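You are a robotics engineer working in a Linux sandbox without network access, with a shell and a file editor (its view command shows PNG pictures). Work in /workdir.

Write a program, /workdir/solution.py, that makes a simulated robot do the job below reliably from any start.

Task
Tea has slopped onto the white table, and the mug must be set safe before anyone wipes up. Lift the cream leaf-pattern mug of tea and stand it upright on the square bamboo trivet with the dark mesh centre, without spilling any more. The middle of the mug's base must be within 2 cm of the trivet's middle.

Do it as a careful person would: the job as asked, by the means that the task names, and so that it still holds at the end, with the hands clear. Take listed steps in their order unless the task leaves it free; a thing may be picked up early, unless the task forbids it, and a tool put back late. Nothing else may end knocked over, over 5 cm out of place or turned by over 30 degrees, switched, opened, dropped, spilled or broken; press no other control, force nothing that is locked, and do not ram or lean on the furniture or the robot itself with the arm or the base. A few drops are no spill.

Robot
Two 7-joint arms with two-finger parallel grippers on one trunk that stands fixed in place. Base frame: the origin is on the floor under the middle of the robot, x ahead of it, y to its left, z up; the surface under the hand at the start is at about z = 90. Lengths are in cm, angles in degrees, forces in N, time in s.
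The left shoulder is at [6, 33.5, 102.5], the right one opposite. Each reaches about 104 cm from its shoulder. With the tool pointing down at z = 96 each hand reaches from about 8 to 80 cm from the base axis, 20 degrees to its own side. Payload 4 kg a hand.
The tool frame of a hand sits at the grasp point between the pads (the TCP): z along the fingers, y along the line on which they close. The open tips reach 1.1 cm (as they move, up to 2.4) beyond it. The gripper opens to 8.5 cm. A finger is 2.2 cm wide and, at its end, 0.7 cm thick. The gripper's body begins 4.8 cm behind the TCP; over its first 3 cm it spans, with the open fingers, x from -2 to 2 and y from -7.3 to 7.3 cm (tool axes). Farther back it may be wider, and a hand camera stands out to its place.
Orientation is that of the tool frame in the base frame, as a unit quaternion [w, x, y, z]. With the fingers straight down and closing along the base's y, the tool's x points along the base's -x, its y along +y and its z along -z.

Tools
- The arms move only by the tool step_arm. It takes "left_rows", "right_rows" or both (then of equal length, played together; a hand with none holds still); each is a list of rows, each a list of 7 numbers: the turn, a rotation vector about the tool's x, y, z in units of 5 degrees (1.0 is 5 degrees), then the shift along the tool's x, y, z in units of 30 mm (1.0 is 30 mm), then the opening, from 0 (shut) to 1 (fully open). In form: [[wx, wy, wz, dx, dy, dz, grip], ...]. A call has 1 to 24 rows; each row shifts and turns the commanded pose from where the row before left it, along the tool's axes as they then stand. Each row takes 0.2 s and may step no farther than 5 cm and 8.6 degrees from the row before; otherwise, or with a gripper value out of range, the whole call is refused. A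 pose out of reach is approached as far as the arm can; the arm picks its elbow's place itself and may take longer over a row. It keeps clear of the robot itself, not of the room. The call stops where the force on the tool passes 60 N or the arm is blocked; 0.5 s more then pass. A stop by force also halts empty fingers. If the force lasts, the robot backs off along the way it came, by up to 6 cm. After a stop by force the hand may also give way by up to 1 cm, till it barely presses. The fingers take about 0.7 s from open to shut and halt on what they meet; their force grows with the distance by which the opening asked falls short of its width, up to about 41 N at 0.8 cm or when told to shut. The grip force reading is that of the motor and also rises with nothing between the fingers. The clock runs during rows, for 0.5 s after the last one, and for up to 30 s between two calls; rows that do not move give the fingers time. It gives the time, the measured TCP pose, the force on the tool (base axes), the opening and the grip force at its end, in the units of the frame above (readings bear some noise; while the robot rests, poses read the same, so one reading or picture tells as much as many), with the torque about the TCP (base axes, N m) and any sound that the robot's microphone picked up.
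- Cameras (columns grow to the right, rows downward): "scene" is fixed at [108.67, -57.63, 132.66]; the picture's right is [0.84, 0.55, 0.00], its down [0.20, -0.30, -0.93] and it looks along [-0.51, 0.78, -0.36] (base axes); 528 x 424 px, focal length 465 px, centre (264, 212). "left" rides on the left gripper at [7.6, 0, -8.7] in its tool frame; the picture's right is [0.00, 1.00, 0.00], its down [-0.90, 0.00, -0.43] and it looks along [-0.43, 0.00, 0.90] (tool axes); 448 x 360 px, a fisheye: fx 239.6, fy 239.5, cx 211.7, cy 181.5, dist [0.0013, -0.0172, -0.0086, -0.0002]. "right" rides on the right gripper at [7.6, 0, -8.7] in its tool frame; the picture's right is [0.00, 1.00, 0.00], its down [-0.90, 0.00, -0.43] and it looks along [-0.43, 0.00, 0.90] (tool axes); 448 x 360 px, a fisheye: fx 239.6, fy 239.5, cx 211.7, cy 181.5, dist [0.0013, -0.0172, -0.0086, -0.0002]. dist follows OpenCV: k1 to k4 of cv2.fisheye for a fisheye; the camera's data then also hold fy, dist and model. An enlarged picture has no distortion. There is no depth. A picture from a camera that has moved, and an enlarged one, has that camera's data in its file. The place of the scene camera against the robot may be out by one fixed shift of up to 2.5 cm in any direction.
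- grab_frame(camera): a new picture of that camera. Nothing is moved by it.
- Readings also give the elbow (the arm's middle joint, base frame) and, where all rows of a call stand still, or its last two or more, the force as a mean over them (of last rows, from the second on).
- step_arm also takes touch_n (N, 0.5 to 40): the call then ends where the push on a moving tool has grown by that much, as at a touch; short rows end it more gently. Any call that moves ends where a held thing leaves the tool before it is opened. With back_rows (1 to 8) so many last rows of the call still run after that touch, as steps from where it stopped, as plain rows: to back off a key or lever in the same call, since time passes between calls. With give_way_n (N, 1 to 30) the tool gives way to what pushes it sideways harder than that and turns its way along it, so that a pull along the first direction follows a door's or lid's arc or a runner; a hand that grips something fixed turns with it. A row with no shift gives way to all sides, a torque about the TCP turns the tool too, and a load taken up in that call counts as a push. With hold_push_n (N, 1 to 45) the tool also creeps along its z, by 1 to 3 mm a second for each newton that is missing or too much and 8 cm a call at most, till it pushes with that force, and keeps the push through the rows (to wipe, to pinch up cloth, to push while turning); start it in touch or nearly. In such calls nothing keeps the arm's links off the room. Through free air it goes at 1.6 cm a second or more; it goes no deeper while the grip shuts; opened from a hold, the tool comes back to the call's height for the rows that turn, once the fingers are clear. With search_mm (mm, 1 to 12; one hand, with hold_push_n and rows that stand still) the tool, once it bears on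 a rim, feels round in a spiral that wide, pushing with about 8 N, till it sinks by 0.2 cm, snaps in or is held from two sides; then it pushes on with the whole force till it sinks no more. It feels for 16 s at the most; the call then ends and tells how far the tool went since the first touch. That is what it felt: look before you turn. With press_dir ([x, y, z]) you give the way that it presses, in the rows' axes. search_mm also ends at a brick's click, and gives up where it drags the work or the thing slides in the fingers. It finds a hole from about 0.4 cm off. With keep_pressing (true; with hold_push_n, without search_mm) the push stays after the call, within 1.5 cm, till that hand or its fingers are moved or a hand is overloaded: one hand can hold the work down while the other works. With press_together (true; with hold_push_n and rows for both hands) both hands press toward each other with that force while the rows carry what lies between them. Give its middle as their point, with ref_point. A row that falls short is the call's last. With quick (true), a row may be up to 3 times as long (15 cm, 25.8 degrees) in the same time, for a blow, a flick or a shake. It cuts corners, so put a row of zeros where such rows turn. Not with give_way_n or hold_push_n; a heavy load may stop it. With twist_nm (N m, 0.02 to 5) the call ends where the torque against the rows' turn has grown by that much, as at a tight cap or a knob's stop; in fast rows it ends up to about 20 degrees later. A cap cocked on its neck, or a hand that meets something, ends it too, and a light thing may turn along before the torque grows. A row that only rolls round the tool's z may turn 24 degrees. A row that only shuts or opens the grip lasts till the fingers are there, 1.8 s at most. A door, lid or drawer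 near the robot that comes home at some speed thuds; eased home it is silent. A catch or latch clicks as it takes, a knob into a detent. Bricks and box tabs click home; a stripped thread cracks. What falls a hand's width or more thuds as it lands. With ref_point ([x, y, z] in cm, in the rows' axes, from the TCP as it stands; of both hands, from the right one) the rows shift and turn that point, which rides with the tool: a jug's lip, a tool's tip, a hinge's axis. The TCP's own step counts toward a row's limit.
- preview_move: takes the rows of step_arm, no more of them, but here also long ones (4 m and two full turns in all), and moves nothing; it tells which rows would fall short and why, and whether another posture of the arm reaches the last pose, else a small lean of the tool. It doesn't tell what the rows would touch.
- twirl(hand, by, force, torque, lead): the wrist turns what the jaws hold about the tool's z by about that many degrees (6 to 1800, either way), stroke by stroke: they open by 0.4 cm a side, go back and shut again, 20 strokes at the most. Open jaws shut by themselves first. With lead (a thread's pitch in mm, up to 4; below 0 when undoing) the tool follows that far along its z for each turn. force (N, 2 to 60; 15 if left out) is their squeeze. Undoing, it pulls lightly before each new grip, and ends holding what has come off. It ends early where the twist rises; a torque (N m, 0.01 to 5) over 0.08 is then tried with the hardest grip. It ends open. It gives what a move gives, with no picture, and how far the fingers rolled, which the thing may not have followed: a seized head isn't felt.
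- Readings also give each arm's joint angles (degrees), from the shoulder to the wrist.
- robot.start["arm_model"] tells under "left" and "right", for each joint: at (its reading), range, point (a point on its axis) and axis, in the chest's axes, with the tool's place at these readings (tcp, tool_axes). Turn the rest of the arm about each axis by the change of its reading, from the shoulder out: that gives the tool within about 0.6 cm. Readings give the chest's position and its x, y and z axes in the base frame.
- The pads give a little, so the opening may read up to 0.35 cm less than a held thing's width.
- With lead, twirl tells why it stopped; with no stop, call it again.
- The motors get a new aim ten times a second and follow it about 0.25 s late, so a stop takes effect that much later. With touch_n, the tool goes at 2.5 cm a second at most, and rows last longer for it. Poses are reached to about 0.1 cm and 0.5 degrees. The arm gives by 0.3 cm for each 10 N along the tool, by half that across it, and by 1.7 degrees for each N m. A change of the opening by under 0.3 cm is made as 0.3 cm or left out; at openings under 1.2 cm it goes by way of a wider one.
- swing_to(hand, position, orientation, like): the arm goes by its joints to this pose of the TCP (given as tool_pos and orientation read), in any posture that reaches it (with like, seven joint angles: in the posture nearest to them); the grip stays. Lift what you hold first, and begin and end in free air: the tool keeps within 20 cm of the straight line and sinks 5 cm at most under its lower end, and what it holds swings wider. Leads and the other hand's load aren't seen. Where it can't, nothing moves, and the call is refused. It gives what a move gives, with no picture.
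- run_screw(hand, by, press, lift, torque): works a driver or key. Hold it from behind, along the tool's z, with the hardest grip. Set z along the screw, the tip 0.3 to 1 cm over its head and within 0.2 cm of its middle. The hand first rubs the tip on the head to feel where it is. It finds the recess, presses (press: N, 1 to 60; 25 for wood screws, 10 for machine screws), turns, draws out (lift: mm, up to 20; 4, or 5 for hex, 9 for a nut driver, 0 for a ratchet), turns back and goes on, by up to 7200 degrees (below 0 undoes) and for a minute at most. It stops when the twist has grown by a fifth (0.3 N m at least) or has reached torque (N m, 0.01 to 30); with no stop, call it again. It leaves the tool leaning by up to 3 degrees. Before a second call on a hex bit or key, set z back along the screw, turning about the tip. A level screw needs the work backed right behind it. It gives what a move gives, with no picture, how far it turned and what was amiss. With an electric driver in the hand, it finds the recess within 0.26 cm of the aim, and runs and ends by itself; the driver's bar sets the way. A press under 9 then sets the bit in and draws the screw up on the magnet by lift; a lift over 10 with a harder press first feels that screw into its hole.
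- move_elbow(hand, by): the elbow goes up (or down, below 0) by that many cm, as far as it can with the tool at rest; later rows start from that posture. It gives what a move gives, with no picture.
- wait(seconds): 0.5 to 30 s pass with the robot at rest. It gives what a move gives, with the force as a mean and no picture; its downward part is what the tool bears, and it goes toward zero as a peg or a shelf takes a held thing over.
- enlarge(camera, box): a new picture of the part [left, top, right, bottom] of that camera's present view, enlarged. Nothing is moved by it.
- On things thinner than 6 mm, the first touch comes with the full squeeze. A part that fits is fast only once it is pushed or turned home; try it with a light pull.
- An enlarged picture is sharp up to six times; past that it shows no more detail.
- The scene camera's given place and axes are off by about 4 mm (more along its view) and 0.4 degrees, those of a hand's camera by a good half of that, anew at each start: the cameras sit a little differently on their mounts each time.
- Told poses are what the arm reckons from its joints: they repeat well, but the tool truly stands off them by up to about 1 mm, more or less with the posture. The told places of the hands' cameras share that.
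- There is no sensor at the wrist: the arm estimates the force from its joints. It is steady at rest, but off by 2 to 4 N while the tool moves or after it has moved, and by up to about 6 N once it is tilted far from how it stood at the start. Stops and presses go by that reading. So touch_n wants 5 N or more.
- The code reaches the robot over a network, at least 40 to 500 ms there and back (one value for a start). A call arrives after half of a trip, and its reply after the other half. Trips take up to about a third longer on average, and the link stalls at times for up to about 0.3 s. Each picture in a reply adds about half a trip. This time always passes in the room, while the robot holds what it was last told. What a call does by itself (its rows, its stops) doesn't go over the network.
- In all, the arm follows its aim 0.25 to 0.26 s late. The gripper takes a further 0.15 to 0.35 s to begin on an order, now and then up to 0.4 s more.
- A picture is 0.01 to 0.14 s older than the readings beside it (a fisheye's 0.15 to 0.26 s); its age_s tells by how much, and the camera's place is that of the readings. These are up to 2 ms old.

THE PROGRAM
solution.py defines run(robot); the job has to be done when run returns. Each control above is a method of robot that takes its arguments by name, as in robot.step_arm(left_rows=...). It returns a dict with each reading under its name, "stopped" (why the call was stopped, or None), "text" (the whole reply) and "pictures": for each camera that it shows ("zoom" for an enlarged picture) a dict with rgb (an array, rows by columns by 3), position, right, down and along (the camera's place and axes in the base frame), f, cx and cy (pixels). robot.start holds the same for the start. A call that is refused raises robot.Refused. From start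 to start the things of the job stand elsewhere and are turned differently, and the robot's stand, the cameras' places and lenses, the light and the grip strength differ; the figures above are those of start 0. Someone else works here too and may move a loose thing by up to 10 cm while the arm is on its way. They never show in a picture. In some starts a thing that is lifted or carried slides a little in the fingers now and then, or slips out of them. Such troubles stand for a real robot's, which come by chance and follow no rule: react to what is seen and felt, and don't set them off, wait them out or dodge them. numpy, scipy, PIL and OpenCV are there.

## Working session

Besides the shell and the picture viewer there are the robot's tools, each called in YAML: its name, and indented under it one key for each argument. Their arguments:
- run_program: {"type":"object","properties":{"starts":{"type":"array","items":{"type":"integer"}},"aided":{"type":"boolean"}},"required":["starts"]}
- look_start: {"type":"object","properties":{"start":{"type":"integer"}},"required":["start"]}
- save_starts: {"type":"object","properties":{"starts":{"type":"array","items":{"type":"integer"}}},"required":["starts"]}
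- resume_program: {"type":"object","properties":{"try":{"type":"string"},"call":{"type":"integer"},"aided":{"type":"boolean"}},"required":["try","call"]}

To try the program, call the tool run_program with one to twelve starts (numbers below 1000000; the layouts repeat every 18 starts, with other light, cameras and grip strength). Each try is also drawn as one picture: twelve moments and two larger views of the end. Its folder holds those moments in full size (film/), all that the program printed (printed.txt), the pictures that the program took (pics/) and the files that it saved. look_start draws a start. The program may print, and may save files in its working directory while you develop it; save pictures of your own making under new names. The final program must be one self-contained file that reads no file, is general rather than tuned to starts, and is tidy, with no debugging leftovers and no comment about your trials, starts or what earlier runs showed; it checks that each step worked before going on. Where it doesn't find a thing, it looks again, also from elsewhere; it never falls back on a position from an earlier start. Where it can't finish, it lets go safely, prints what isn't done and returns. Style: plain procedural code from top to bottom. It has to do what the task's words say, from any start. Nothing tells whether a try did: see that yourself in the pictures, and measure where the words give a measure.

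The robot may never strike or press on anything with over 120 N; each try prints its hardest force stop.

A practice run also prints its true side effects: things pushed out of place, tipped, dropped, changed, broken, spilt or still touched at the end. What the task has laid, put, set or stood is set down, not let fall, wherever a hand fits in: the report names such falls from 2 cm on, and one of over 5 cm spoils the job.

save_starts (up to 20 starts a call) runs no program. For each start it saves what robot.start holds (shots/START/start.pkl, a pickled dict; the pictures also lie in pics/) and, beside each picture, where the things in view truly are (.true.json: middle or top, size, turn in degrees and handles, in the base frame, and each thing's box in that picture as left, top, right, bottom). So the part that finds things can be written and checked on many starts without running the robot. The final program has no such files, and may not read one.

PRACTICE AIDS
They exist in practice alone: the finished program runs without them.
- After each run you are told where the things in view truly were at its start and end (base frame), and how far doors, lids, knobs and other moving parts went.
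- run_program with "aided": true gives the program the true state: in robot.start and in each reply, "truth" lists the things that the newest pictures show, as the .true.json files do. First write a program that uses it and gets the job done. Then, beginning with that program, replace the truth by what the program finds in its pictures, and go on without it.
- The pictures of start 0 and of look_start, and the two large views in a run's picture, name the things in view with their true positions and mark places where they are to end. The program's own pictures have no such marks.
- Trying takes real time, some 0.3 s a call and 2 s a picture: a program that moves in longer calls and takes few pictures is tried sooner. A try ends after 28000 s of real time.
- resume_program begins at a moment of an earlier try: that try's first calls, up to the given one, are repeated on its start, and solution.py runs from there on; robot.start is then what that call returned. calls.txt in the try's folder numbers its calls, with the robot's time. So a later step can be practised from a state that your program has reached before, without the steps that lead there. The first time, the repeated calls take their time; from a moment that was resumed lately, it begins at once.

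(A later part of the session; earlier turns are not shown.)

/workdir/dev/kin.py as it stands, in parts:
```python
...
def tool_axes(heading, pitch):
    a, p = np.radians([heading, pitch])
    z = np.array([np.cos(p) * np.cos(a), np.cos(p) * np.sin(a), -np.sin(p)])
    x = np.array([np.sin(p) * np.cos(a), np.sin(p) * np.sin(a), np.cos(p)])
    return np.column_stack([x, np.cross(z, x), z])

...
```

```bash
cd /workdir; cat dev/kin.py > solution.py; cat >> solution.py <<'E'

import pickle
def quat(R):
    return np.roll(Rot.from_matrix(R).as_quat(), 1).tolist()
def pose(rep, hand):
    return np.array(rep[hand + "_tool_pos"]), Rot.from_quat(np.roll(rep[hand + "_orientation"], -1)).as_matrix()

LOG=[]
def keep(tag, rep):
    LOG.append((tag, dict(rep)))
    pickle.dump(LOG, open('log.pkl','wb'))
    print('--',tag, {k:v for k,v in rep.items() if k not in('pictures','text','truth','arm_model')}, list(rep.get('pictures',{})))
    for t in rep.get('truth',[]):
        if 'mug' in t['name'] or 'trivet' in t['name']: print('    ',t)
    return rep

def glide(robot, rep, hand, pos, R, grip, speed=2.0, turn=5, **kw):
    p0, R0 = pose(rep, hand)
    rv = Rot.from_matrix(R @ R0.T).as_rotvec()
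    n = int(np.ceil(max(np.linalg.norm(pos - p0) / speed, np.degrees(np.linalg.norm(rv)) / turn, 1) * 1.5)) + 1
    s = (1 - np.cos(np.linspace(0, np.pi, n + 1))) / 2
    rows = []
    for a, b in zip(s, s[1:]):
        Ra = Rot.from_rotvec(rv * a).as_matrix() @ R0
        rows.append(np.r_[np.degrees(Ra.T @ rv * (b - a)) / 5, Ra.T @ (pos - p0) * (b - a) / 3, grip].tolist())
    for i in range(0, n, 24):
        rep = robot.step_arm(**{hand + "_rows": rows[i:i + 24]}, **kw)
    print('err', np.round(pose(rep, hand)[0] - pos, 2), np.degrees(Rot.from_matrix(pose(rep, hand)[1] @ R.T).magnitude()).round(2), n)
    return rep

def run(robot):
    rep = keep('start', robot.start)
    T = rep['truth']
    mug = [t for t in T if 'mug' in t['name']][0]
    tri = [t for t in T if 'trivet' in t['name']][0]
    m = np.array(mug['centre']); g = np.array(tri['top'])
    for hand, sg in (('left', 1), ('right', -1)):
        rep = keep('swing', robot.swing_to(hand=hand, position=[45, sg * 28, 135], orientation=quat(tool_axes(-sg * 25, 45)), like=[-12, -12, 0, 77, -26, 78, 34]))
        print(rep['text'])
    keep('look', robot.grab_frame(camera='left'))
    keep('look', robot.grab_frame(camera='right'))
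    hand = 'left' if g[1] > 12 else 'right'
    hd = 10 if hand == 'left' else 25
    R = tool_axes(hd, 28)
    d = np.array([np.cos(np.radians(hd)), np.sin(np.radians(hd)), 0])
    G = np.array([m[0], m[1], 99.4 - 2.5])
    rep = keep('pre', glide(robot, rep, hand, G - 12 * d + [0, 0, 8], R, 1, speed=4, turn=7))
    print(rep['text'])
    keep('zoom', robot.enlarge(camera=hand, box=[130, 100, 290, 260]))
    rep = keep('pre2', glide(robot, rep, hand, G - 7 * d, R, 1))
    rep = keep('at', glide(robot, rep, hand, G, R, 1, touch_n=8))
    rep = keep('shut', robot.step_arm(**{hand + '_rows': [[0, 0, 0, 0, 0, 0, 0]]}))
    print(rep['text'])
    rep = keep('lift', glide(robot, rep, hand, G + [0, 0, 3], R, 0, speed=0.7))
    keep('wait', robot.wait(seconds=1))
    sh = np.array([6, 33.5 if hand == 'left' else -33.5])
    hd2 = np.degrees(np.arctan2(*(g[:2] - sh)[::-1]))
    R2 = tool_axes(hd2, 28)
    P = np.array([g[0], g[1], G[2] + 3])
    rep = keep('mid', glide(robot, rep, hand, (P + G + [0, 0, 3]) / 2, tool_axes((hd + hd2) / 2, 28), 0))
    rep = keep('over', glide(robot, rep, hand, P, R2, 0))
    rep = keep('down', glide(robot, rep, hand, P - [0, 0, 2.6], R2, 0, speed=0.3, touch_n=6))
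    print(rep['text'])
    keep('wait', robot.wait(seconds=1))
    rep = keep('open', robot.step_arm(**{hand + '_rows': [[0, 0, 0, 0, 0, 0, 1]]}))
    d2 = np.array([np.cos(np.radians(hd2)), np.sin(np.radians(hd2)), 0])
    rep = keep('back', glide(robot, rep, hand, pose(rep, hand)[0] - 8 * d2, R2, 1))
    rep = keep('up', glide(robot, rep, hand, pose(rep, hand)[0] + [-5, 0, 12], tool_axes(hd2, 40), 1))
E
```

```text
(no output)
```

run_program:
  starts: [0]
  aided: true

```text
start 0: the program ran to its end; ended at 52 s after 18 calls; force stops 0; side effects: none; picture: runs/002_start0/film.png
truly, at the start (base frame, cm): leaf pattern mug middle [65.5, -8.0, 94.7], turned 57.0 degrees; bamboo trivet top [97.1, 19.4, 90.9], turned -83.0 degrees
truly, at the end (base frame, cm): leaf pattern mug middle [99.0, 21.1, 95.6], turned 60.0 degrees; bamboo trivet top [97.1, 19.4, 90.9], turned -83.0 degrees; bamboo trivet middle [97.0, 19.5, 90.4], turned -79.0 degrees; small table bin middle [116.0, 44.6, 96.5], turned -135.0 degrees
ack {'stopped': None, 't': 49.3, 'left_tool_pos': [89.24, 20.73, 97.94], 'left_orientation': [0.037, 0.856, -0.065, 0.512], 'left_ft_force': [-1.5, -0.3, 3.6], 'left_wrist_torque': [0.11, 0.39, 0.16], 'left_width': 8.53, 'left_grasp_force': 0.1, 'left_joint angles': [20.6, 49.1, 23.2, 78.1, 53.0, -13.9, -65.8], 'left_elbow': [36.11, 22.31, 129.9], 'right_tool_pos': [45.03, -28.01, 135.02], 'right_orientation': [-0.082, 0.902, 0.202, 0.373], 'right_ft_force': [0.0, -0.3, -1.2], 'right_wrist_torque': [0.29, -0.32, 0.27], 'right_width': 8.53, 'right_grasp_force': 0.1, 'right_joint angles': [-8.8, -12.2, 2.6, 77.1, -24.9, 77.6, 33.8], 'right_elbow': [-2.8, -32.21, 143.6], "left joints allow a turn about the tool's z of":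 [350.0, -350.0], 'chest position': [0.01, -0.0, 102.47], 'chest axes': [[1.0, 0.0, 0.0], [0.0, 1.0, 0.0], [0.0, 0.0, 1.0]]} []
     {'name': 'leaf pattern mug', 'centre': [99.0, 21.1, 95.6], 'size': [12.2, 8.0, 9.4], 'yaw': 60.0, 'tilt': 0, 'foot_top_z': [90.9, 100.3]}
     {'name': 'bamboo trivet', 'top': [97.1, 19.4, 90.9], 'size': [12.0, 12.0], 'yaw': -83.0}
     {'name': 'bamboo trivet', 'centre': [97.0, 19.5, 90.4], 'size': [15.3, 15.3, 0.9], 'yaw': -79.0, 'tilt': 0, 'foot_top_z': [90.0, 90.9]}
err [-0.08 -0.07 -0.1 ] 0.43 11
-- up {'stopped': None, 't': 52.3, 'left_tool_pos': [84.16, 20.66, 109.84], 'left_orientation': [0.034, 0.902, -0.071, 0.424], 'left_ft_force': [-1.5, 1.4, 1.4], 'left_wrist_torque': [-0.04, 0.1, -0.16], 'left_width': 8.53, 'left_grasp_force': 0.2, 'left_joint angles': [-11.0, 41.9, -41.7, 65.9, 51.2, 34.8, -32.2], 'left_elbow': [33.11, 38.98, 134.11], 'right_tool_pos': [45.02, -28.0, 135.03], 'right_orientation': [-0.082, 0.902, 0.202, 0.373], 'right_ft_force': [0.4, -0.8, -1.9], 'right_wrist_torque': [0.35, -0.51, 0.39], 'right_width': 8.53, 'right_grasp_force': 0.1, 'right_joint angles': [-8.8, -12.2, 2.6, 77.1, -24.9, 77.6, 33.8], 'right_elbow': [-2.8, -32.21, 143.6], "left joints allow a turn about the tool's z of": [210.0, -210.0], 'chest position': [0.01, -0.0, 102.47], 'chest axes': [[1.0, 0.0, 0.0], [0.0, 1.0, 0.0], [0.0, 0.0, 1.0]]} []
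     {'name': 'leaf pattern mug', 'centre': [99.0, 21.1, 95.6], 'size': [12.2, 8.0, 9.4], 'yaw': 60.0, 'tilt': 0, 'foot_top_z': [90.9, 100.3]}
     {'name': 'bamboo trivet', 'top': [97.1, 19.4, 90.9], 'size': [12.0, 12.0], 'yaw': -83.0}
     {'name': 'bamboo trivet', 'centre': [97.0, 19.5, 90.4], 'size': [15.3, 15.3, 0.9], 'yaw': -79.0, 'tilt': 0, 'foot_top_z': [90.0, 90.9]}
```

View /workdir/runs/002_start0/film.png

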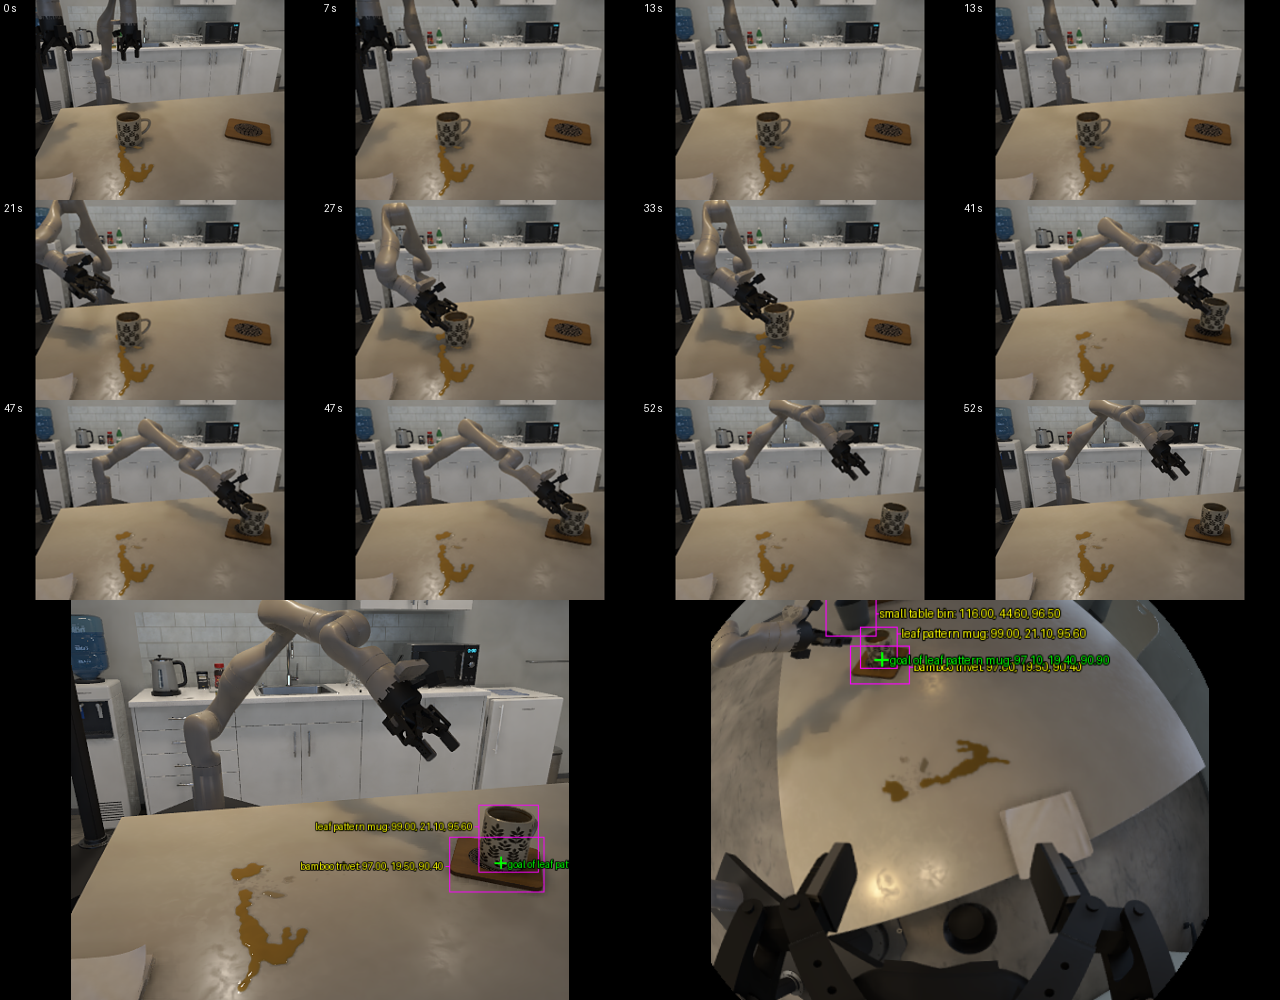

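```bash
cd /workdir/runs/002_start0; ls . pics film; cat calls.txt | cut -c1-160; cat > /workdir/dev/showlog.py <<'E'
import pickle,sys
for tag,r in pickle.load(open(sys.argv[1]+'/log.pkl','rb')):
    h=sys.argv[2]
    m=[(t['centre'],t['yaw'],t['tilt']) for t in r.get('truth',[]) if 'mug' in t['name']]
    print(tag,r.get('t'),r.get('stopped'),r.get(h+'_tool_pos'),'F',r.get(h+'_ft_force'),'T',r.get(h+'_wrist_torque'),'w',r.get(h+'_width'),r.get(h+'_grasp_force'),m,list(r.get('pictures',{})))
E
python3 /workdir/dev/showlog.py . left; grep err printed.txt | cut -c1-100
```

```text
.:
calls.txt
film
film.png
log.pkl
pics
printed.txt
solution.py

film:
00_0s.png
01_7s.png
02_13s.png
03_13s.png
04_21s.png
05_27s.png
06_33s.png
07_41s.png
08_47s.png
09_47s.png
10_52s.png
11_52s.png

pics:
000_left.json
000_left.png
000_right.json
000_right.png
000_scene.json
000_scene.png
005_left.json
005_left.png
006_right.json
006_right.png
009_zoom.json
009_zoom.png
1 6.7 s swing_to
2 13.0 s swing_to
3 13.1 s grab_frame
4 13.2 s grab_frame
5 21.2 s step_arm
6 21.3 s enlarge
7 23.7 s step_arm
8 27.2 s step_arm
9 29.5 s step_arm
10 31.7 s step_arm
11 33.3 s wait
12 37.3 s step_arm
13 41.3 s step_arm
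14 44.6 s step_arm
15 46.2 s wait
16 47.2 s step_arm
17 49.3 s step_arm
18 52.3 s step_arm
start 0.0 None [41.85, 18.97, 112.46] F [0.0, 0.0, 0.0] T [0.0, 0.0, 0.0] w 8.53 0.2 [([65.5, -8.0, 94.7], 57.0, 0)] ['scene', 'right', 'left']
swing 6.7 None [44.97, 28.0, 134.98] F [-0.7, -0.3, 0.4] T [0.17, 0.13, -0.02] w 8.53 0.0 [([65.5, -8.0, 94.7], 57.0, 0)] []
swing 13.0 None [44.98, 27.98, 134.96] F [-2.8, -0.4, 2.6] T [0.13, 0.07, 0.14] w 8.53 0.1 [([65.5, -8.0, 94.7], 57.0, 0)] []
look None None None F None T None w None None [([65.5, -8.0, 94.7], 57.0, 0)] ['left']
look None None None F None T None w None None [([65.5, -8.0, 94.7], 57.0, 0)] ['right']
pre 21.2 None [53.87, -10.1, 104.93] F [-1.6, 1.6, 2.9] T [-0.13, 0.33, -0.11] w 8.53 0.1 [([65.5, -8.0, 94.7], 57.0, 0)] []
zoom None None None F None T None w None None [([65.5, -8.0, 94.7], 57.0, 0)] ['zoom']
pre2 23.7 None [58.54, -9.26, 96.92] F [-2.2, 0.0, 3.1] T [-0.05, 0.18, 0.08] w 8.53 0.1 [([65.5, -8.0, 94.7], 57.0, 0)] []
at 27.2 None [65.55, -8.06, 96.94] F [-3.0, 0.6, 3.1] T [-0.09, 0.16, -0.05] w 8.53 0.1 [([66.8, -6.1, 94.7], 78.0, 0)] []
shut 29.5 None [65.51, -8.1, 96.98] F [-2.8, 0.8, 5.8] T [0.11, 0.21, 0.17] w 8.15 41.2 [([66.8, -6.0, 94.7], 78.0, 0)] []
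lift 31.7 None [65.52, -7.93, 99.81] F [-1.8, 0.1, -4.3] T [-0.05, 0.15, -0.06] w 8.15 40.6 [([66.8, -5.8, 97.5], 78.0, 0)] []
wait 33.3 None [65.51, -7.95, 99.8] F [-1.8, 0.1, -4.3] T [-0.04, 0.14, -0.06] w 8.15 41.1 [([66.8, -5.8, 97.5], 78.0, 0)] []
mid 37.3 None [81.23, 5.78, 99.95] F [-0.7, 0.0, -3.0] T [0.06, 0.16, 0.06] w 8.15 40.6 [([82.8, 7.7, 97.7], 69.0, 0)] []
over 41.3 None [97.05, 19.35, 99.91] F [-2.8, 0.9, -2.2] T [0.12, 0.31, -0.05] w 8.15 40.7 [([98.9, 21.0, 97.6], 60.0, 0)] []
down 44.6 stopped in row 14 (left hand): the force on the tool changed by as much as was asked; the commanded pose now lies on the row's line, as far along as the tool got [97.11, 19.49, 97.9] F [-1.1, 0.3, 1.7] T [-0.08, 0.44, 0.19] w 8.15 40.4 [([99.0, 21.1, 95.6], 60.0, 0)] []
wait 46.2 None [97.12, 19.49, 97.9] F [-1.5, 0.1, 1.1] T [-0.07, 0.48, 0.18] w 8.15 40.7 [([99.0, 21.1, 95.6], 60.0, 0)] []
open 47.2 None [97.13, 19.51, 97.95] F [-2.0, 0.5, 3.9] T [-0.01, 0.39, 0.04] w 8.53 0.0 [([99.0, 21.1, 95.6], 60.0, 0)] []
back 49.3 None [89.24, 20.73, 97.94] F [-1.5, -0.3, 3.6] T [0.11, 0.39, 0.16] w 8.53 0.1 [([99.0, 21.1, 95.6], 60.0, 0)] []
up 52.3 None [84.16, 20.66, 109.84] F [-1.5, 1.4, 1.4] T [-0.04, 0.1, -0.16] w 8.53 0.2 [([99.0, 21.1, 95.6], 60.0, 0)] []
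err [ 0.19 -0.02  0.03] 0.54 20
err [-0.07 -0.04  0.02] 0.22 9
err [ 0.05 -0.06  0.04] 0.29 7
err [ 0.02  0.07 -0.09] 0.22 8
err [-0.07  0.08  0.05] 0.23 17
err [-0.05 -0.05  0.01] 0.47 17
err [0.01 0.09 0.6 ] 0.37 15
err [ 0.02 -0.   -0.01] 0.38 7
err [-0.08 -0.07 -0.1 ] 0.43 11
```

```bash
cd /workdir/runs/002_start0/pics; cat 009_zoom.json; python3 -c "
import cv2,numpy as np
a=[cv2.imread(f) for f in ('005_left.png','006_right.png','009_zoom.png')]
print([x.shape for x in a])
a=[cv2.resize(x,(int(x.shape[1]*480/x.shape[0]),480)) for x in a]
cv2.imwrite('/workdir/v.png',np.hstack(a))"
```

```text
{"position": [49.76, -10.88, 115.83], "right": [0.18, -0.9837, -0.0026], "down": [-0.7879, -0.1426, -0.5991], "along": [0.5891, 0.1098, -0.8006], "f": 618.3, "cx": 228.9, "cy": 228.4, "age_s": 0.156}[(360, 448, 3), (360, 448, 3), (448, 448, 3)]
```

View /workdir/v.png

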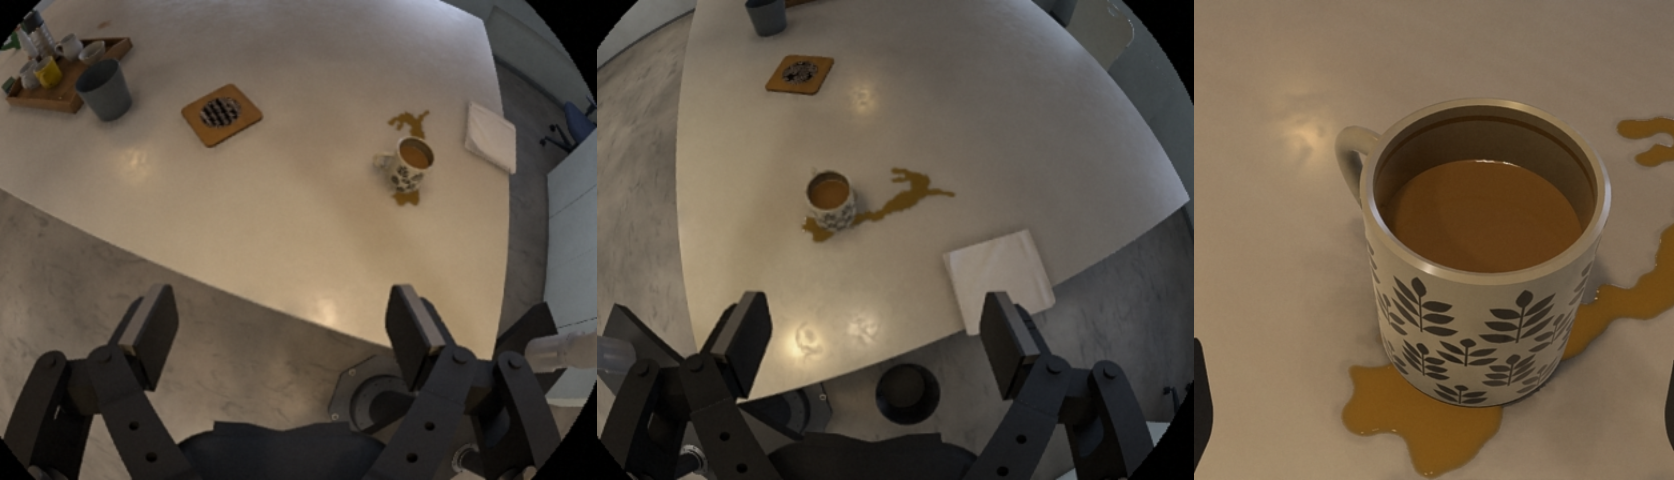

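```bash
cd /workdir; python3 - <<'E'
s=open('solution.py').read()
s=s[:s.index('def run(robot)')]
s=s.replace("""    print('--',tag, {k:v for k,v in rep.items() if k not in('pictures','text','truth','arm_model')}, list(rep.get('pictures',{})))
    for t in rep.get('truth',[]):
        if 'mug' in t['name'] or 'trivet' in t['name']: print('    ',t)
""","").replace("    print('err'","    0 and print('err'")
s+='''
def project(pic, pts):
    d = np.asarray(pts, float) - pic["position"]
    x, y, z = d @ pic["right"], d @ pic["down"], d @ pic["along"]
    if pic.get("model") == "fisheye":
        r = np.maximum(np.hypot(x, y), 1e-9)
        t = np.arctan2(r, z)
        k = t * np.polyval([*pic["dist"][::-1], 1], t * t) / r
    else:
        k = 1 / np.maximum(z, 1e-3)
    return np.stack([pic["cx"] + pic["f"] * k * x, pic["cy"] + pic.get("fy", pic["f"]) * k * y], -1)

def zoom(robot, cam, pic, p, half):
    c = project(pic, p)
    r = max(pic['f'] * half / np.linalg.norm(p - pic['position']), 20)
    h, w = pic['rgb'].shape[:2]
    box = [int(max(c[0] - r, 0)), int(max(c[1] - r, 0)), int(min(c[0] + r, w)), int(min(c[1] + r, h))]
    try:
        return robot.enlarge(camera=cam, box=box)
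    except robot.Refused as e:
        print('refused', box, e)
        return {}

def things():
    m = g = None
    for tag, r in LOG:
        for t in r.get('truth', []):
            if 'leaf' in t['name']:
                y = np.radians(t['yaw']); m = np.array(t['centre']) - 2.1 * np.array([np.cos(y), np.sin(y), 0]); yaw = t['yaw']
            if 'trivet' in t['name'] and 'top' in t: g = np.array(t['top'])
    return m, yaw, g

def shot(robot, tag, cam, mug=True, tri=False):
    r = keep(tag, robot.grab_frame(camera=cam))
    m, yaw, g = things()
    if mug: keep(tag + '_zm', zoom(robot, cam, r['pictures'][cam], m + [0, 0, 2], 10))
    if tri: keep(tag + '_zt', zoom(robot, cam, r['pictures'][cam], g, 13))

def run(robot):
    rep = keep('start', robot.start)
    for hand, sg in (('left', 1), ('right', -1)):
        rep = keep('swing', robot.swing_to(hand=hand, position=[47, sg * 28, 132], orientation=quat(tool_axes(-sg * 30, 42)), like=[-12, -12, 0, 77, -26, 78, 34]))
    shot(robot, 'look', 'left', True, True)
    shot(robot, 'look', 'right', True, True)
    m, yaw, g = things()
    hand = 'left' if g[1] > 12 and m[1] > -15 or yaw > 90 and False else 'right'
    other = 'left' if hand == 'right' else 'right'
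    sh = np.array([6, 33.5 if hand == 'left' else -33.5])
    hd = np.degrees(np.arctan2(*(m[:2] - sh)[::-1]))
    hd = float(np.clip(hd, yaw - 50, yaw + 50))
    pitch = 25
    R = tool_axes(hd, pitch)
    d = np.array([np.cos(np.radians(hd)), np.sin(np.radians(hd)), 0])
    for _ in range(3):
        G = np.array([m[0], m[1], 99.4 - 2.5])
        rep = keep('view', glide(robot, rep, hand, G - 7 * d + [0, 0, 12], tool_axes(hd, 45), 1, speed=4, turn=7))
        shot(robot, 'view', hand)
        m, yaw, g = things()
        if np.linalg.norm(m[:2] - G[:2]) < 1: break
    rep = keep('pre', glide(robot, rep, hand, G - 7.5 * d, R, 1))
    shot(robot, 'pre', hand)
    m, yaw, g = things()
    G = np.array([m[0], m[1], 99.4 - 2.5])
    rep = keep('at', glide(robot, rep, hand, G, R, 1, touch_n=8))
    shot(robot, 'at', hand, False)
    rep = keep('shut', robot.step_arm(**{hand + '_rows': [[0, 0, 0, 0, 0, 0, 0]]}))
    rep = keep('lift', glide(robot, rep, hand, G + [0, 0, 3], R, 0, speed=0.7))
    shot(robot, 'lift', hand, False)
    m, yaw, g = things()
    hd2 = np.degrees(np.arctan2(*(g[:2] - sh)[::-1]))
    R2 = tool_axes(hd2, pitch)
    P = np.array([g[0], g[1], G[2] + 3])
    rep = keep('mid', glide(robot, rep, hand, (P + G + [0, 0, 3]) / 2, tool_axes((hd + hd2) / 2, pitch), 0))
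    print(rep['stopped'])
    shot(robot, 'mid', hand, False)
    m, yaw, g = things()
    P = np.array([g[0], g[1], G[2] + 3])
    rep = keep('over', glide(robot, rep, hand, P, R2, 0))
    print(rep['stopped'])
    shot(robot, 'over', hand, False)
    shot(robot, 'over', other, False, True)
    rep = keep('down', glide(robot, rep, hand, P - [0, 0, 2.6], R2, 0, speed=0.3, touch_n=6))
    rep = keep('open', robot.step_arm(**{hand + '_rows': [[0, 0, 0, 0, 0, 0, 1]]}))
    d2 = np.array([np.cos(np.radians(hd2)), np.sin(np.radians(hd2)), 0])
    rep = keep('back', glide(robot, rep, hand, pose(rep, hand)[0] - 8 * d2, R2, 1))
    rep = keep('up', glide(robot, rep, hand, pose(rep, hand)[0] + [0, 0, 12] - 3 * d2, tool_axes(hd2, 40), 1))
    shot(robot, 'end', hand)
    print(hand)
'''
open('solution.py','w').write(s)
E
cp solution.py dev/collect1.py
```

```text
(no output)
```

run_program:
  starts: [0,1,2,3,4,5,6,7,8]
  aided: true

```text
start 0: the program ran to its end; ended at 50 s after 31 calls; force stops 0; side effects: none; picture: runs/003_start0/film.png
truly, at the start (base frame, cm): leaf pattern mug middle [65.5, -8.0, 94.7], turned 57.0 degrees; bamboo trivet top [97.1, 19.4, 90.9], turned -83.0 degrees
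truly, at the end (base frame, cm): leaf pattern mug middle [98.8, 20.8, 95.6], turned 43.0 degrees; bamboo trivet top [97.1, 19.4, 90.9], turned -83.0 degrees; bamboo trivet middle [97.0, 19.5, 90.4], turned -79.0 degrees; small table bin middle [116.0, 44.6, 96.5], turned -135.0 degrees
None
None
left

start 1: the program ran to its end; ended at 53 s after 31 calls; force stops 0; side effects: none; picture: runs/003_start1/film.png
truly, at the start (base frame, cm): leaf pattern mug middle [44.7, -20.9, 94.7], turned 57.0 degrees; bamboo trivet top [79.3, 7.8, 90.9], turned -67.0 degrees; paper napkin middle [61.4, -47.7, 91.2], its own corners [[61.8, -35.7, 91.1], [49.7, -45.3, 91.2], [61.1, -59.7, 91.0], [73.2, -50.1, 91.2]], 100% lying open; paper napkin middle [61.7, -47.8, 91.5], its own corners [[61.7, -36.3, 93.2], [49.9, -45.7, 91.4], [61.7, -59.8, 91.4], [73.6, -49.8, 91.5]], 100% lying open; paper napkin middle [61.6, -47.6, 90.8], its own corners [[61.8, -35.6, 90.8], [49.8, -45.4, 90.8], [61.5, -59.6, 90.7], [73.5, -49.8, 90.8]], 100% lying open; paper napkin middle [62.1, -47.8, 91.3], its own corners [[61.9, -35.8, 91.3], [50.2, -46.0, 91.3], [62.2, -59.9, 91.2], [74.0, -49.7, 91.3]], 100% lying open; paper napkin middle [61.7, -47.4, 90.3], its own corners [[61.9, -35.4, 90.3], [49.9, -45.2, 90.3], [61.5, -59.4, 90.1], [73.5, -49.7, 90.3]], 100% lying open; paper napkin middle [61.7, -47.9, 90.4], its own corners [[62.0, -35.9, 90.4], [49.9, -45.5, 90.4], [61.4, -59.9, 90.2], [73.5, -50.3, 90.4]], 100% lying open; paper napkin middle [61.8, -47.6, 90.1], its own corners [[61.5, -35.5, 90.1], [49.9, -45.8, 90.0], [62.1, -59.6, 89.9], [73.7, -49.3, 90.1]], 100% lying open
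truly, at the end (base frame, cm): leaf pattern mug middle [44.7, -20.9, 94.7], turned 57.0 degrees; bamboo trivet top [79.3, 7.8, 90.9], turned -67.0 degrees; bamboo trivet middle [79.1, 7.9, 90.4], turned -63.0 degrees
None
None
refused [218, 407, 332, 360] 407 is not a number from 0 to 360
right

start 2: the program ran to its end; ended at 51 s after 31 calls; force stops 0; side effects: none; picture: runs/003_start2/film.png
truly, at the start (base frame, cm): leaf pattern mug middle [80.3, -33.3, 94.7], turned 57.0 degrees; bamboo trivet top [95.7, -7.4, 90.9], turned -19.0 degrees; paper napkin middle [65.0, -44.2, 91.2], its own corners [[65.3, -32.1, 91.1], [53.2, -41.8, 91.2], [64.6, -56.2, 91.0], [76.8, -46.6, 91.2]], 100% lying open; paper napkin middle [65.3, -44.3, 91.5], its own corners [[65.2, -32.8, 93.2], [53.4, -42.2, 91.4], [65.3, -56.3, 91.4], [77.1, -46.3, 91.5]], 100% lying open; paper napkin middle [65.2, -44.1, 90.8], its own corners [[65.3, -32.0, 90.8], [53.3, -41.9, 90.8], [65.0, -56.1, 90.7], [77.0, -46.2, 90.8]], 100% lying open; paper napkin middle [65.6, -44.3, 91.3], its own corners [[65.4, -32.3, 91.3], [53.7, -42.4, 91.3], [65.8, -56.3, 91.2], [77.5, -46.2, 91.3]], 100% lying open; paper napkin middle [65.2, -43.9, 90.3], its own corners [[65.4, -31.9, 90.3], [53.4, -41.6, 90.3], [65.0, -55.9, 90.1], [77.0, -46.1, 90.3]], 100% lying open; paper napkin middle [65.2, -44.4, 90.4], its own corners [[65.5, -32.3, 90.4], [53.4, -42.0, 90.4], [64.9, -56.4, 90.2], [77.0, -46.7, 90.4]], 100% lying open; paper napkin middle [65.3, -44.0, 90.1], its own corners [[65.0, -32.0, 90.1], [53.4, -42.3, 90.0], [65.6, -56.1, 89.9], [77.2, -45.8, 90.1]], 100% lying open; paper napkin middle [65.5, -44.1, 90.2], its own corners [[65.3, -32.1, 90.2],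 [53.6, -42.3, 90.1], [65.7, -56.1, 90.0], [77.4, -45.9, 90.2]], 100% lying open
truly, at the end (base frame, cm): leaf pattern mug middle [96.6, -5.5, 95.6], turned 67.0 degrees; bamboo trivet top [95.6, -7.4, 90.9], turned -19.0 degrees; bamboo trivet middle [95.5, -7.4, 90.4], turned -15.0 degrees; paper napkin middle [65.6, -44.3, 91.3], its own corners [[65.4, -32.3, 91.3], [53.7, -42.4, 91.3], [65.8, -56.3, 91.2], [77.5, -46.2, 91.3]], 100% lying open; paper napkin middle [65.3, -44.3, 91.5], its own corners [[65.2, -32.8, 93.2], [53.4, -42.2, 91.4], [65.3, -56.3, 91.4], [77.1, -46.3, 91.5]], 100% lying open; paper napkin middle [65.2, -44.1, 90.8], its own corners [[65.3, -32.0, 90.8], [53.3, -41.9, 90.8], [65.0, -56.1, 90.7], [77.0, -46.2, 90.8]], 100% lying open; paper napkin middle [65.0, -44.2, 91.2], its own corners [[65.3, -32.1, 91.1], [53.2, -41.8, 91.2], [64.6, -56.2, 91.0], [76.8, -46.6, 91.2]], 100% lying open; paper napkin middle [65.2, -43.9, 90.3], its own corners [[65.4, -31.9, 90.3], [53.4, -41.6, 90.3], [65.0, -55.9, 90.1], [77.0, -46.1, 90.3]], 100% lying open
None
None
right

start 3: the program ran to its end; ended at 46 s after 31 calls; force stops 0; side effects: none; picture: runs/003_start3/film.png
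truly, at the start (base frame, cm): leaf pattern mug middle [58.9, -32.1, 94.7], turned 57.0 degrees; bamboo trivet top [88.1, -5.0, 90.9], turned 168.0 degrees
truly, at the end (base frame, cm): leaf pattern mug middle [88.7, -3.0, 95.6], turned 70.0 degrees; bamboo trivet top [88.0, -5.0, 90.9], turned 168.0 degrees; bamboo trivet middle [88.2, -4.9, 90.4], turned 172.0 degrees; paper napkin middle [68.8, -47.8, 91.5], its own corners [[68.8, -36.3, 93.2], [57.0, -45.8, 91.4], [68.8, -59.8, 91.4], [80.6, -49.8, 91.5]], 100% lying open; paper napkin middle [69.1, -47.8, 91.3], its own corners [[69.0, -35.8, 91.3], [57.3, -46.0, 91.3], [69.3, -59.9, 91.2], [81.0, -49.7, 91.3]], 100% lying open; paper napkin middle [68.5, -47.7, 91.2], its own corners [[68.9, -35.7, 91.1], [56.7, -45.3, 91.2], [68.1, -59.7, 91.0], [80.3, -50.1, 91.2]], 100% lying open; paper napkin middle [68.7, -47.6, 90.8], its own corners [[68.8, -35.6, 90.8], [56.9, -45.4, 90.8], [68.6, -59.6, 90.7], [80.5, -49.8, 90.8]], 100% lying open; paper napkin middle [68.7, -47.4, 90.3], its own corners [[68.9, -35.4, 90.3], [56.9, -45.2, 90.3], [68.5, -59.4, 90.1], [80.6, -49.7, 90.3]], 100% lying open; paper napkin middle [69.1, -47.6, 90.2], its own corners [[68.8, -35.6, 90.2], [57.2, -45.8, 90.1], [69.3, -59.7, 90.0], [80.9, -49.5, 90.2]], 100% lying open; paper napkin middle [69.0, -48.0, 90.9], its own corners [[68.7, -36.0, 90.9], [57.1, -46.2, 90.9], [69.2, -60.0, 90.8], [80.9, -49.8, 90.9]], 100% lying open; paper napkin middle [68.8, -47.6, 90.1], its own corners [[68.5, -35.6, 90.1], [56.9, -45.8, 90.0], [69.1, -59.6, 89.9], [80.7, -49.3, 90.1]], 100% lying open; paper napkin middle [68.9, -47.9, 90.5], its own corners [[69.0, -35.8, 90.5], [57.1, -45.7, 90.5], [68.8, -59.9, 90.4], [80.8, -50.0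, 90.5]], 100% lying open
None
None
right

start 4: the program ran to its end; ended at 56 s after 31 calls; force stops 0; side effects: none; picture: runs/003_start4/film.png
truly, at the start (base frame, cm): leaf pattern mug middle [57.5, -10.3, 94.7], turned 57.0 degrees; bamboo trivet top [98.4, -5.6, 90.9], turned -73.0 degrees; paper napkin middle [72.1, -44.2, 91.2], its own corners [[72.4, -32.1, 91.1], [60.3, -41.8, 91.2], [71.7, -56.2, 91.0], [83.8, -46.6, 91.2]], 100% lying open; paper napkin middle [72.3, -44.3, 91.5], its own corners [[72.3, -32.8, 93.2], [60.5, -42.2, 91.4], [72.3, -56.3, 91.4], [84.2, -46.3, 91.5]], 100% lying open; paper napkin middle [72.2, -44.0, 90.8], its own corners [[72.4, -32.0, 90.8], [60.4, -41.9, 90.8], [72.1, -56.1, 90.7], [84.1, -46.2, 90.8]], 100% lying open; paper napkin middle [72.3, -43.9, 90.3], its own corners [[72.5, -31.8, 90.3], [60.5, -41.6, 90.3], [72.1, -55.9, 90.1], [84.1, -46.1, 90.3]], 100% lying open; paper napkin middle [72.7, -44.3, 91.3], its own corners [[72.5, -32.3, 91.3], [60.8, -42.4, 91.3], [72.9, -56.3, 91.2], [84.6, -46.2, 91.3]], 100% lying open; paper napkin middle [72.3, -44.4, 90.4], its own corners [[72.6, -32.3, 90.4], [60.5, -42.0, 90.4], [72.0, -56.4, 90.2], [84.1, -46.7, 90.4]], 100% lying open; paper napkin middle [72.4, -44.0, 90.1], its own corners [[72.1, -32.0, 90.1], [60.5, -42.3, 90.0], [72.7, -56.1, 89.9], [84.3, -45.8, 90.1]], 100% lying open
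truly, at the end (base frame, cm): leaf pattern mug middle [99.6, -3.7, 95.6], turned 51.0 degrees; bamboo trivet top [98.5, -5.6, 90.9], turned -74.0 degrees; bamboo trivet middle [98.3, -5.5, 90.4], turned -69.0 degrees; paper napkin middle [72.7, -44.3, 91.3], its own corners [[72.5, -32.3, 91.3], [60.8, -42.4, 91.3], [72.9, -56.3, 91.2], [84.6, -46.2, 91.3]], 100% lying open; paper napkin middle [72.3, -44.3, 91.5], its own corners [[72.3, -32.8, 93.2], [60.5, -42.2, 91.4], [72.3, -56.3, 91.4], [84.2, -46.3, 91.5]], 100% lying open; paper napkin middle [72.1, -44.2, 91.2], its own corners [[72.4, -32.1, 91.1], [60.3, -41.8, 91.2], [71.7, -56.2, 91.0], [83.8, -46.6, 91.2]], 100% lying open; paper napkin middle [72.2, -44.0, 90.8], its own corners [[72.4, -32.0, 90.8], [60.4, -41.9, 90.8], [72.1, -56.1, 90.7], [84.1, -46.2, 90.8]], 100% lying open; paper napkin middle [72.6, -44.4, 91.0], its own corners [[72.7, -32.3, 91.0], [60.8, -42.3, 91.0], [72.6, -56.4, 90.9], [84.5, -46.4, 91.0]], 100% lying open; paper napkin middle [72.3, -43.9, 90.3], its own corners [[72.5, -31.8, 90.3], [60.5, -41.6, 90.3], [72.1, -55.9, 90.1], [84.1, -46.1, 90.3]], 100% lying open; paper napkin middle [72.5, -44.3, 90.5], its own corners [[72.5, -32.3, 90.5], [60.6, -42.2, 90.5], [72.4, -56.3, 90.4], [84.3, -46.4, 90.5]], 100% lying open
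None
None
right

start 5: the program ran to its end; ended at 56 s after 31 calls; force stops 0; side effects: none; picture: runs/003_start5/film.png
truly, at the start (base frame, cm): leaf pattern mug middle [55.8, -15.6, 94.7], turned 57.0 degrees; bamboo trivet top [83.2, -20.1, 90.9], turned 34.0 degrees
truly, at the end (base frame, cm): leaf pattern mug middle [84.8, -18.6, 95.6], turned 47.0 degrees; bamboo trivet top [83.2, -20.1, 90.9], turned 34.0 degrees; bamboo trivet middle [83.2, -20.2, 90.4], turned 39.0 degrees; paper napkin middle [68.8, -47.8, 91.5], its own corners [[68.8, -36.3, 93.2], [57.0, -45.7, 91.4], [68.8, -59.8, 91.4], [80.6, -49.8, 91.5]], 100% lying open; paper napkin middle [69.1, -47.8, 91.3], its own corners [[69.0, -35.8, 91.3], [57.3, -46.0, 91.3], [69.3, -59.9, 91.2], [81.0, -49.7, 91.3]], 100% lying open; paper napkin middle [68.5, -47.7, 91.2], its own corners [[68.9, -35.7, 91.1], [56.7, -45.3, 91.2], [68.2, -59.7, 91.0], [80.3, -50.1, 91.2]], 100% lying open; paper napkin middle [68.7, -47.6, 90.8], its own corners [[68.9, -35.6, 90.8], [56.9, -45.4, 90.8], [68.6, -59.6, 90.7], [80.5, -49.8, 90.8]], 100% lying open; paper napkin middle [69.1, -47.9, 91.0], its own corners [[69.1, -35.9, 91.0], [57.3, -45.8, 91.0], [69.1, -59.9, 90.9], [81.0, -50.0, 91.0]], 100% lying open; paper napkin middle [68.7, -47.4, 90.3], its own corners [[69.0, -35.4, 90.3], [56.9, -45.2, 90.3], [68.5, -59.4, 90.1], [80.6, -49.7, 90.3]], 100% lying open; paper napkin middle [68.9, -47.8, 90.5], its own corners [[69.0, -35.8, 90.5], [57.1, -45.7, 90.5], [68.9, -59.9, 90.4], [80.8, -50.0, 90.5]], 100% lying open; paper napkin middle [69.1, -47.6, 90.2], its own corners [[68.9, -35.6, 90.2], [57.2, -45.8, 90.1], [69.3, -59.7, 90.0], [81.0, -49.5, 90.2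]], 100% lying open; paper napkin middle [68.8, -47.6, 90.1], its own corners [[68.5, -35.5, 90.1], [56.9, -45.8, 90.0], [69.1, -59.6, 89.9], [80.7, -49.3, 90.1]], 100% lying open; paper napkin middle [68.8, -47.9, 90.4], its own corners [[69.1, -35.9, 90.4], [57.0, -45.5, 90.4], [68.4, -59.9, 90.2], [80.6, -50.3, 90.4]], 100% lying open
None
None
right

start 6: the program ran to its end; ended at 43 s after 31 calls; force stops 0; side effects: trivet was pushed out of place; picture: runs/003_start6/film.png
truly, at the start (base frame, cm): leaf pattern mug middle [62.7, -13.7, 94.7], turned 57.0 degrees; bamboo trivet top [82.9, 13.7, 90.9], turned -39.0 degrees; paper napkin middle [68.5, -40.6, 91.2], its own corners [[68.9, -28.6, 91.1], [56.7, -38.2, 91.2], [68.2, -52.6, 91.0], [80.3, -43.0, 91.2]], 100% lying open; paper napkin middle [68.8, -40.7, 91.5], its own corners [[68.8, -29.3, 93.2], [57.0, -38.7, 91.4], [68.8, -52.7, 91.4], [80.6, -42.7, 91.5]], 100% lying open; paper napkin middle [68.7, -40.5, 90.8], its own corners [[68.9, -28.5, 90.8], [56.9, -38.3, 90.8], [68.6, -52.5, 90.7], [80.5, -42.7, 90.8]], 100% lying open; paper napkin middle [69.1, -40.8, 91.3], its own corners [[69.0, -28.7, 91.3], [57.3, -38.9, 91.3], [69.3, -52.8, 91.2], [81.0, -42.6, 91.3]], 100% lying open; paper napkin middle [68.7, -40.3, 90.3], its own corners [[69.0, -28.3, 90.3], [56.9, -38.1, 90.3], [68.5, -52.4, 90.1], [80.6, -42.6, 90.3]], 100% lying open; paper napkin middle [68.8, -40.8, 90.4], its own corners [[69.1, -28.8, 90.4], [57.0, -38.5, 90.4], [68.4, -52.8, 90.2], [80.6, -43.2, 90.4]], 100% lying open; paper napkin middle [68.9, -40.8, 90.5], its own corners [[69.0, -28.7, 90.5], [57.1, -38.7, 90.5], [68.9, -52.8, 90.4], [80.8, -42.9, 90.5]], 100% lying open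; paper napkin middle [68.8, -40.5, 90.1], its own corners [[68.5, -28.5, 90.1], [56.9, -38.7, 90.0], [69.1, -52.5, 89.9], [80.7, -42.3, 90.1]], 100% lying open; bamboo trivet middle [82.7, 13.7, 90.4], turned -35.0 degrees
truly, at the end (base frame, cm): leaf pattern mug middle [82.1, 15.0, 94.7], turned 81.0 degrees; bamboo trivet top [89.3, 22.1, 90.9], turned -42.0 degrees; bamboo trivet middle [89.1, 22.1, 90.4], turned -38.0 degrees
None
None
right

start 7: the program ran to its end; ended at 45 s after 31 calls; force stops 0; side effects: none; picture: runs/003_start7/film.png
truly, at the start (base frame, cm): leaf pattern mug middle [78.6, -24.6, 94.7], turned 57.0 degrees; bamboo trivet top [88.6, 14.0, 90.9], turned -65.0 degrees
truly, at the end (base frame, cm): leaf pattern mug middle [89.0, 16.1, 95.6], turned 80.0 degrees; bamboo trivet top [88.6, 14.1, 90.9], turned -65.0 degrees; bamboo trivet middle [88.5, 14.1, 90.4], turned -61.0 degrees
None
None
right

start 8: the program ran to its end; ended at 42 s after 31 calls; force stops 0; side effects: none; picture: runs/003_start8/film.png
truly, at the start (base frame, cm): leaf pattern mug middle [44.9, -16.6, 94.7], turned 57.0 degrees; bamboo trivet top [76.1, 7.8, 90.9], turned -39.0 degrees
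truly, at the end (base frame, cm): leaf pattern mug middle [44.9, -16.6, 94.7], turned 57.0 degrees; bamboo trivet top [76.1, 7.8, 90.9], turned -39.0 degrees; bamboo trivet middle [75.9, 7.8, 90.4], turned -35.0 degrees
None
None
refused [196, 397, 323, 360] 397 is not a number from 0 to 360
right
```

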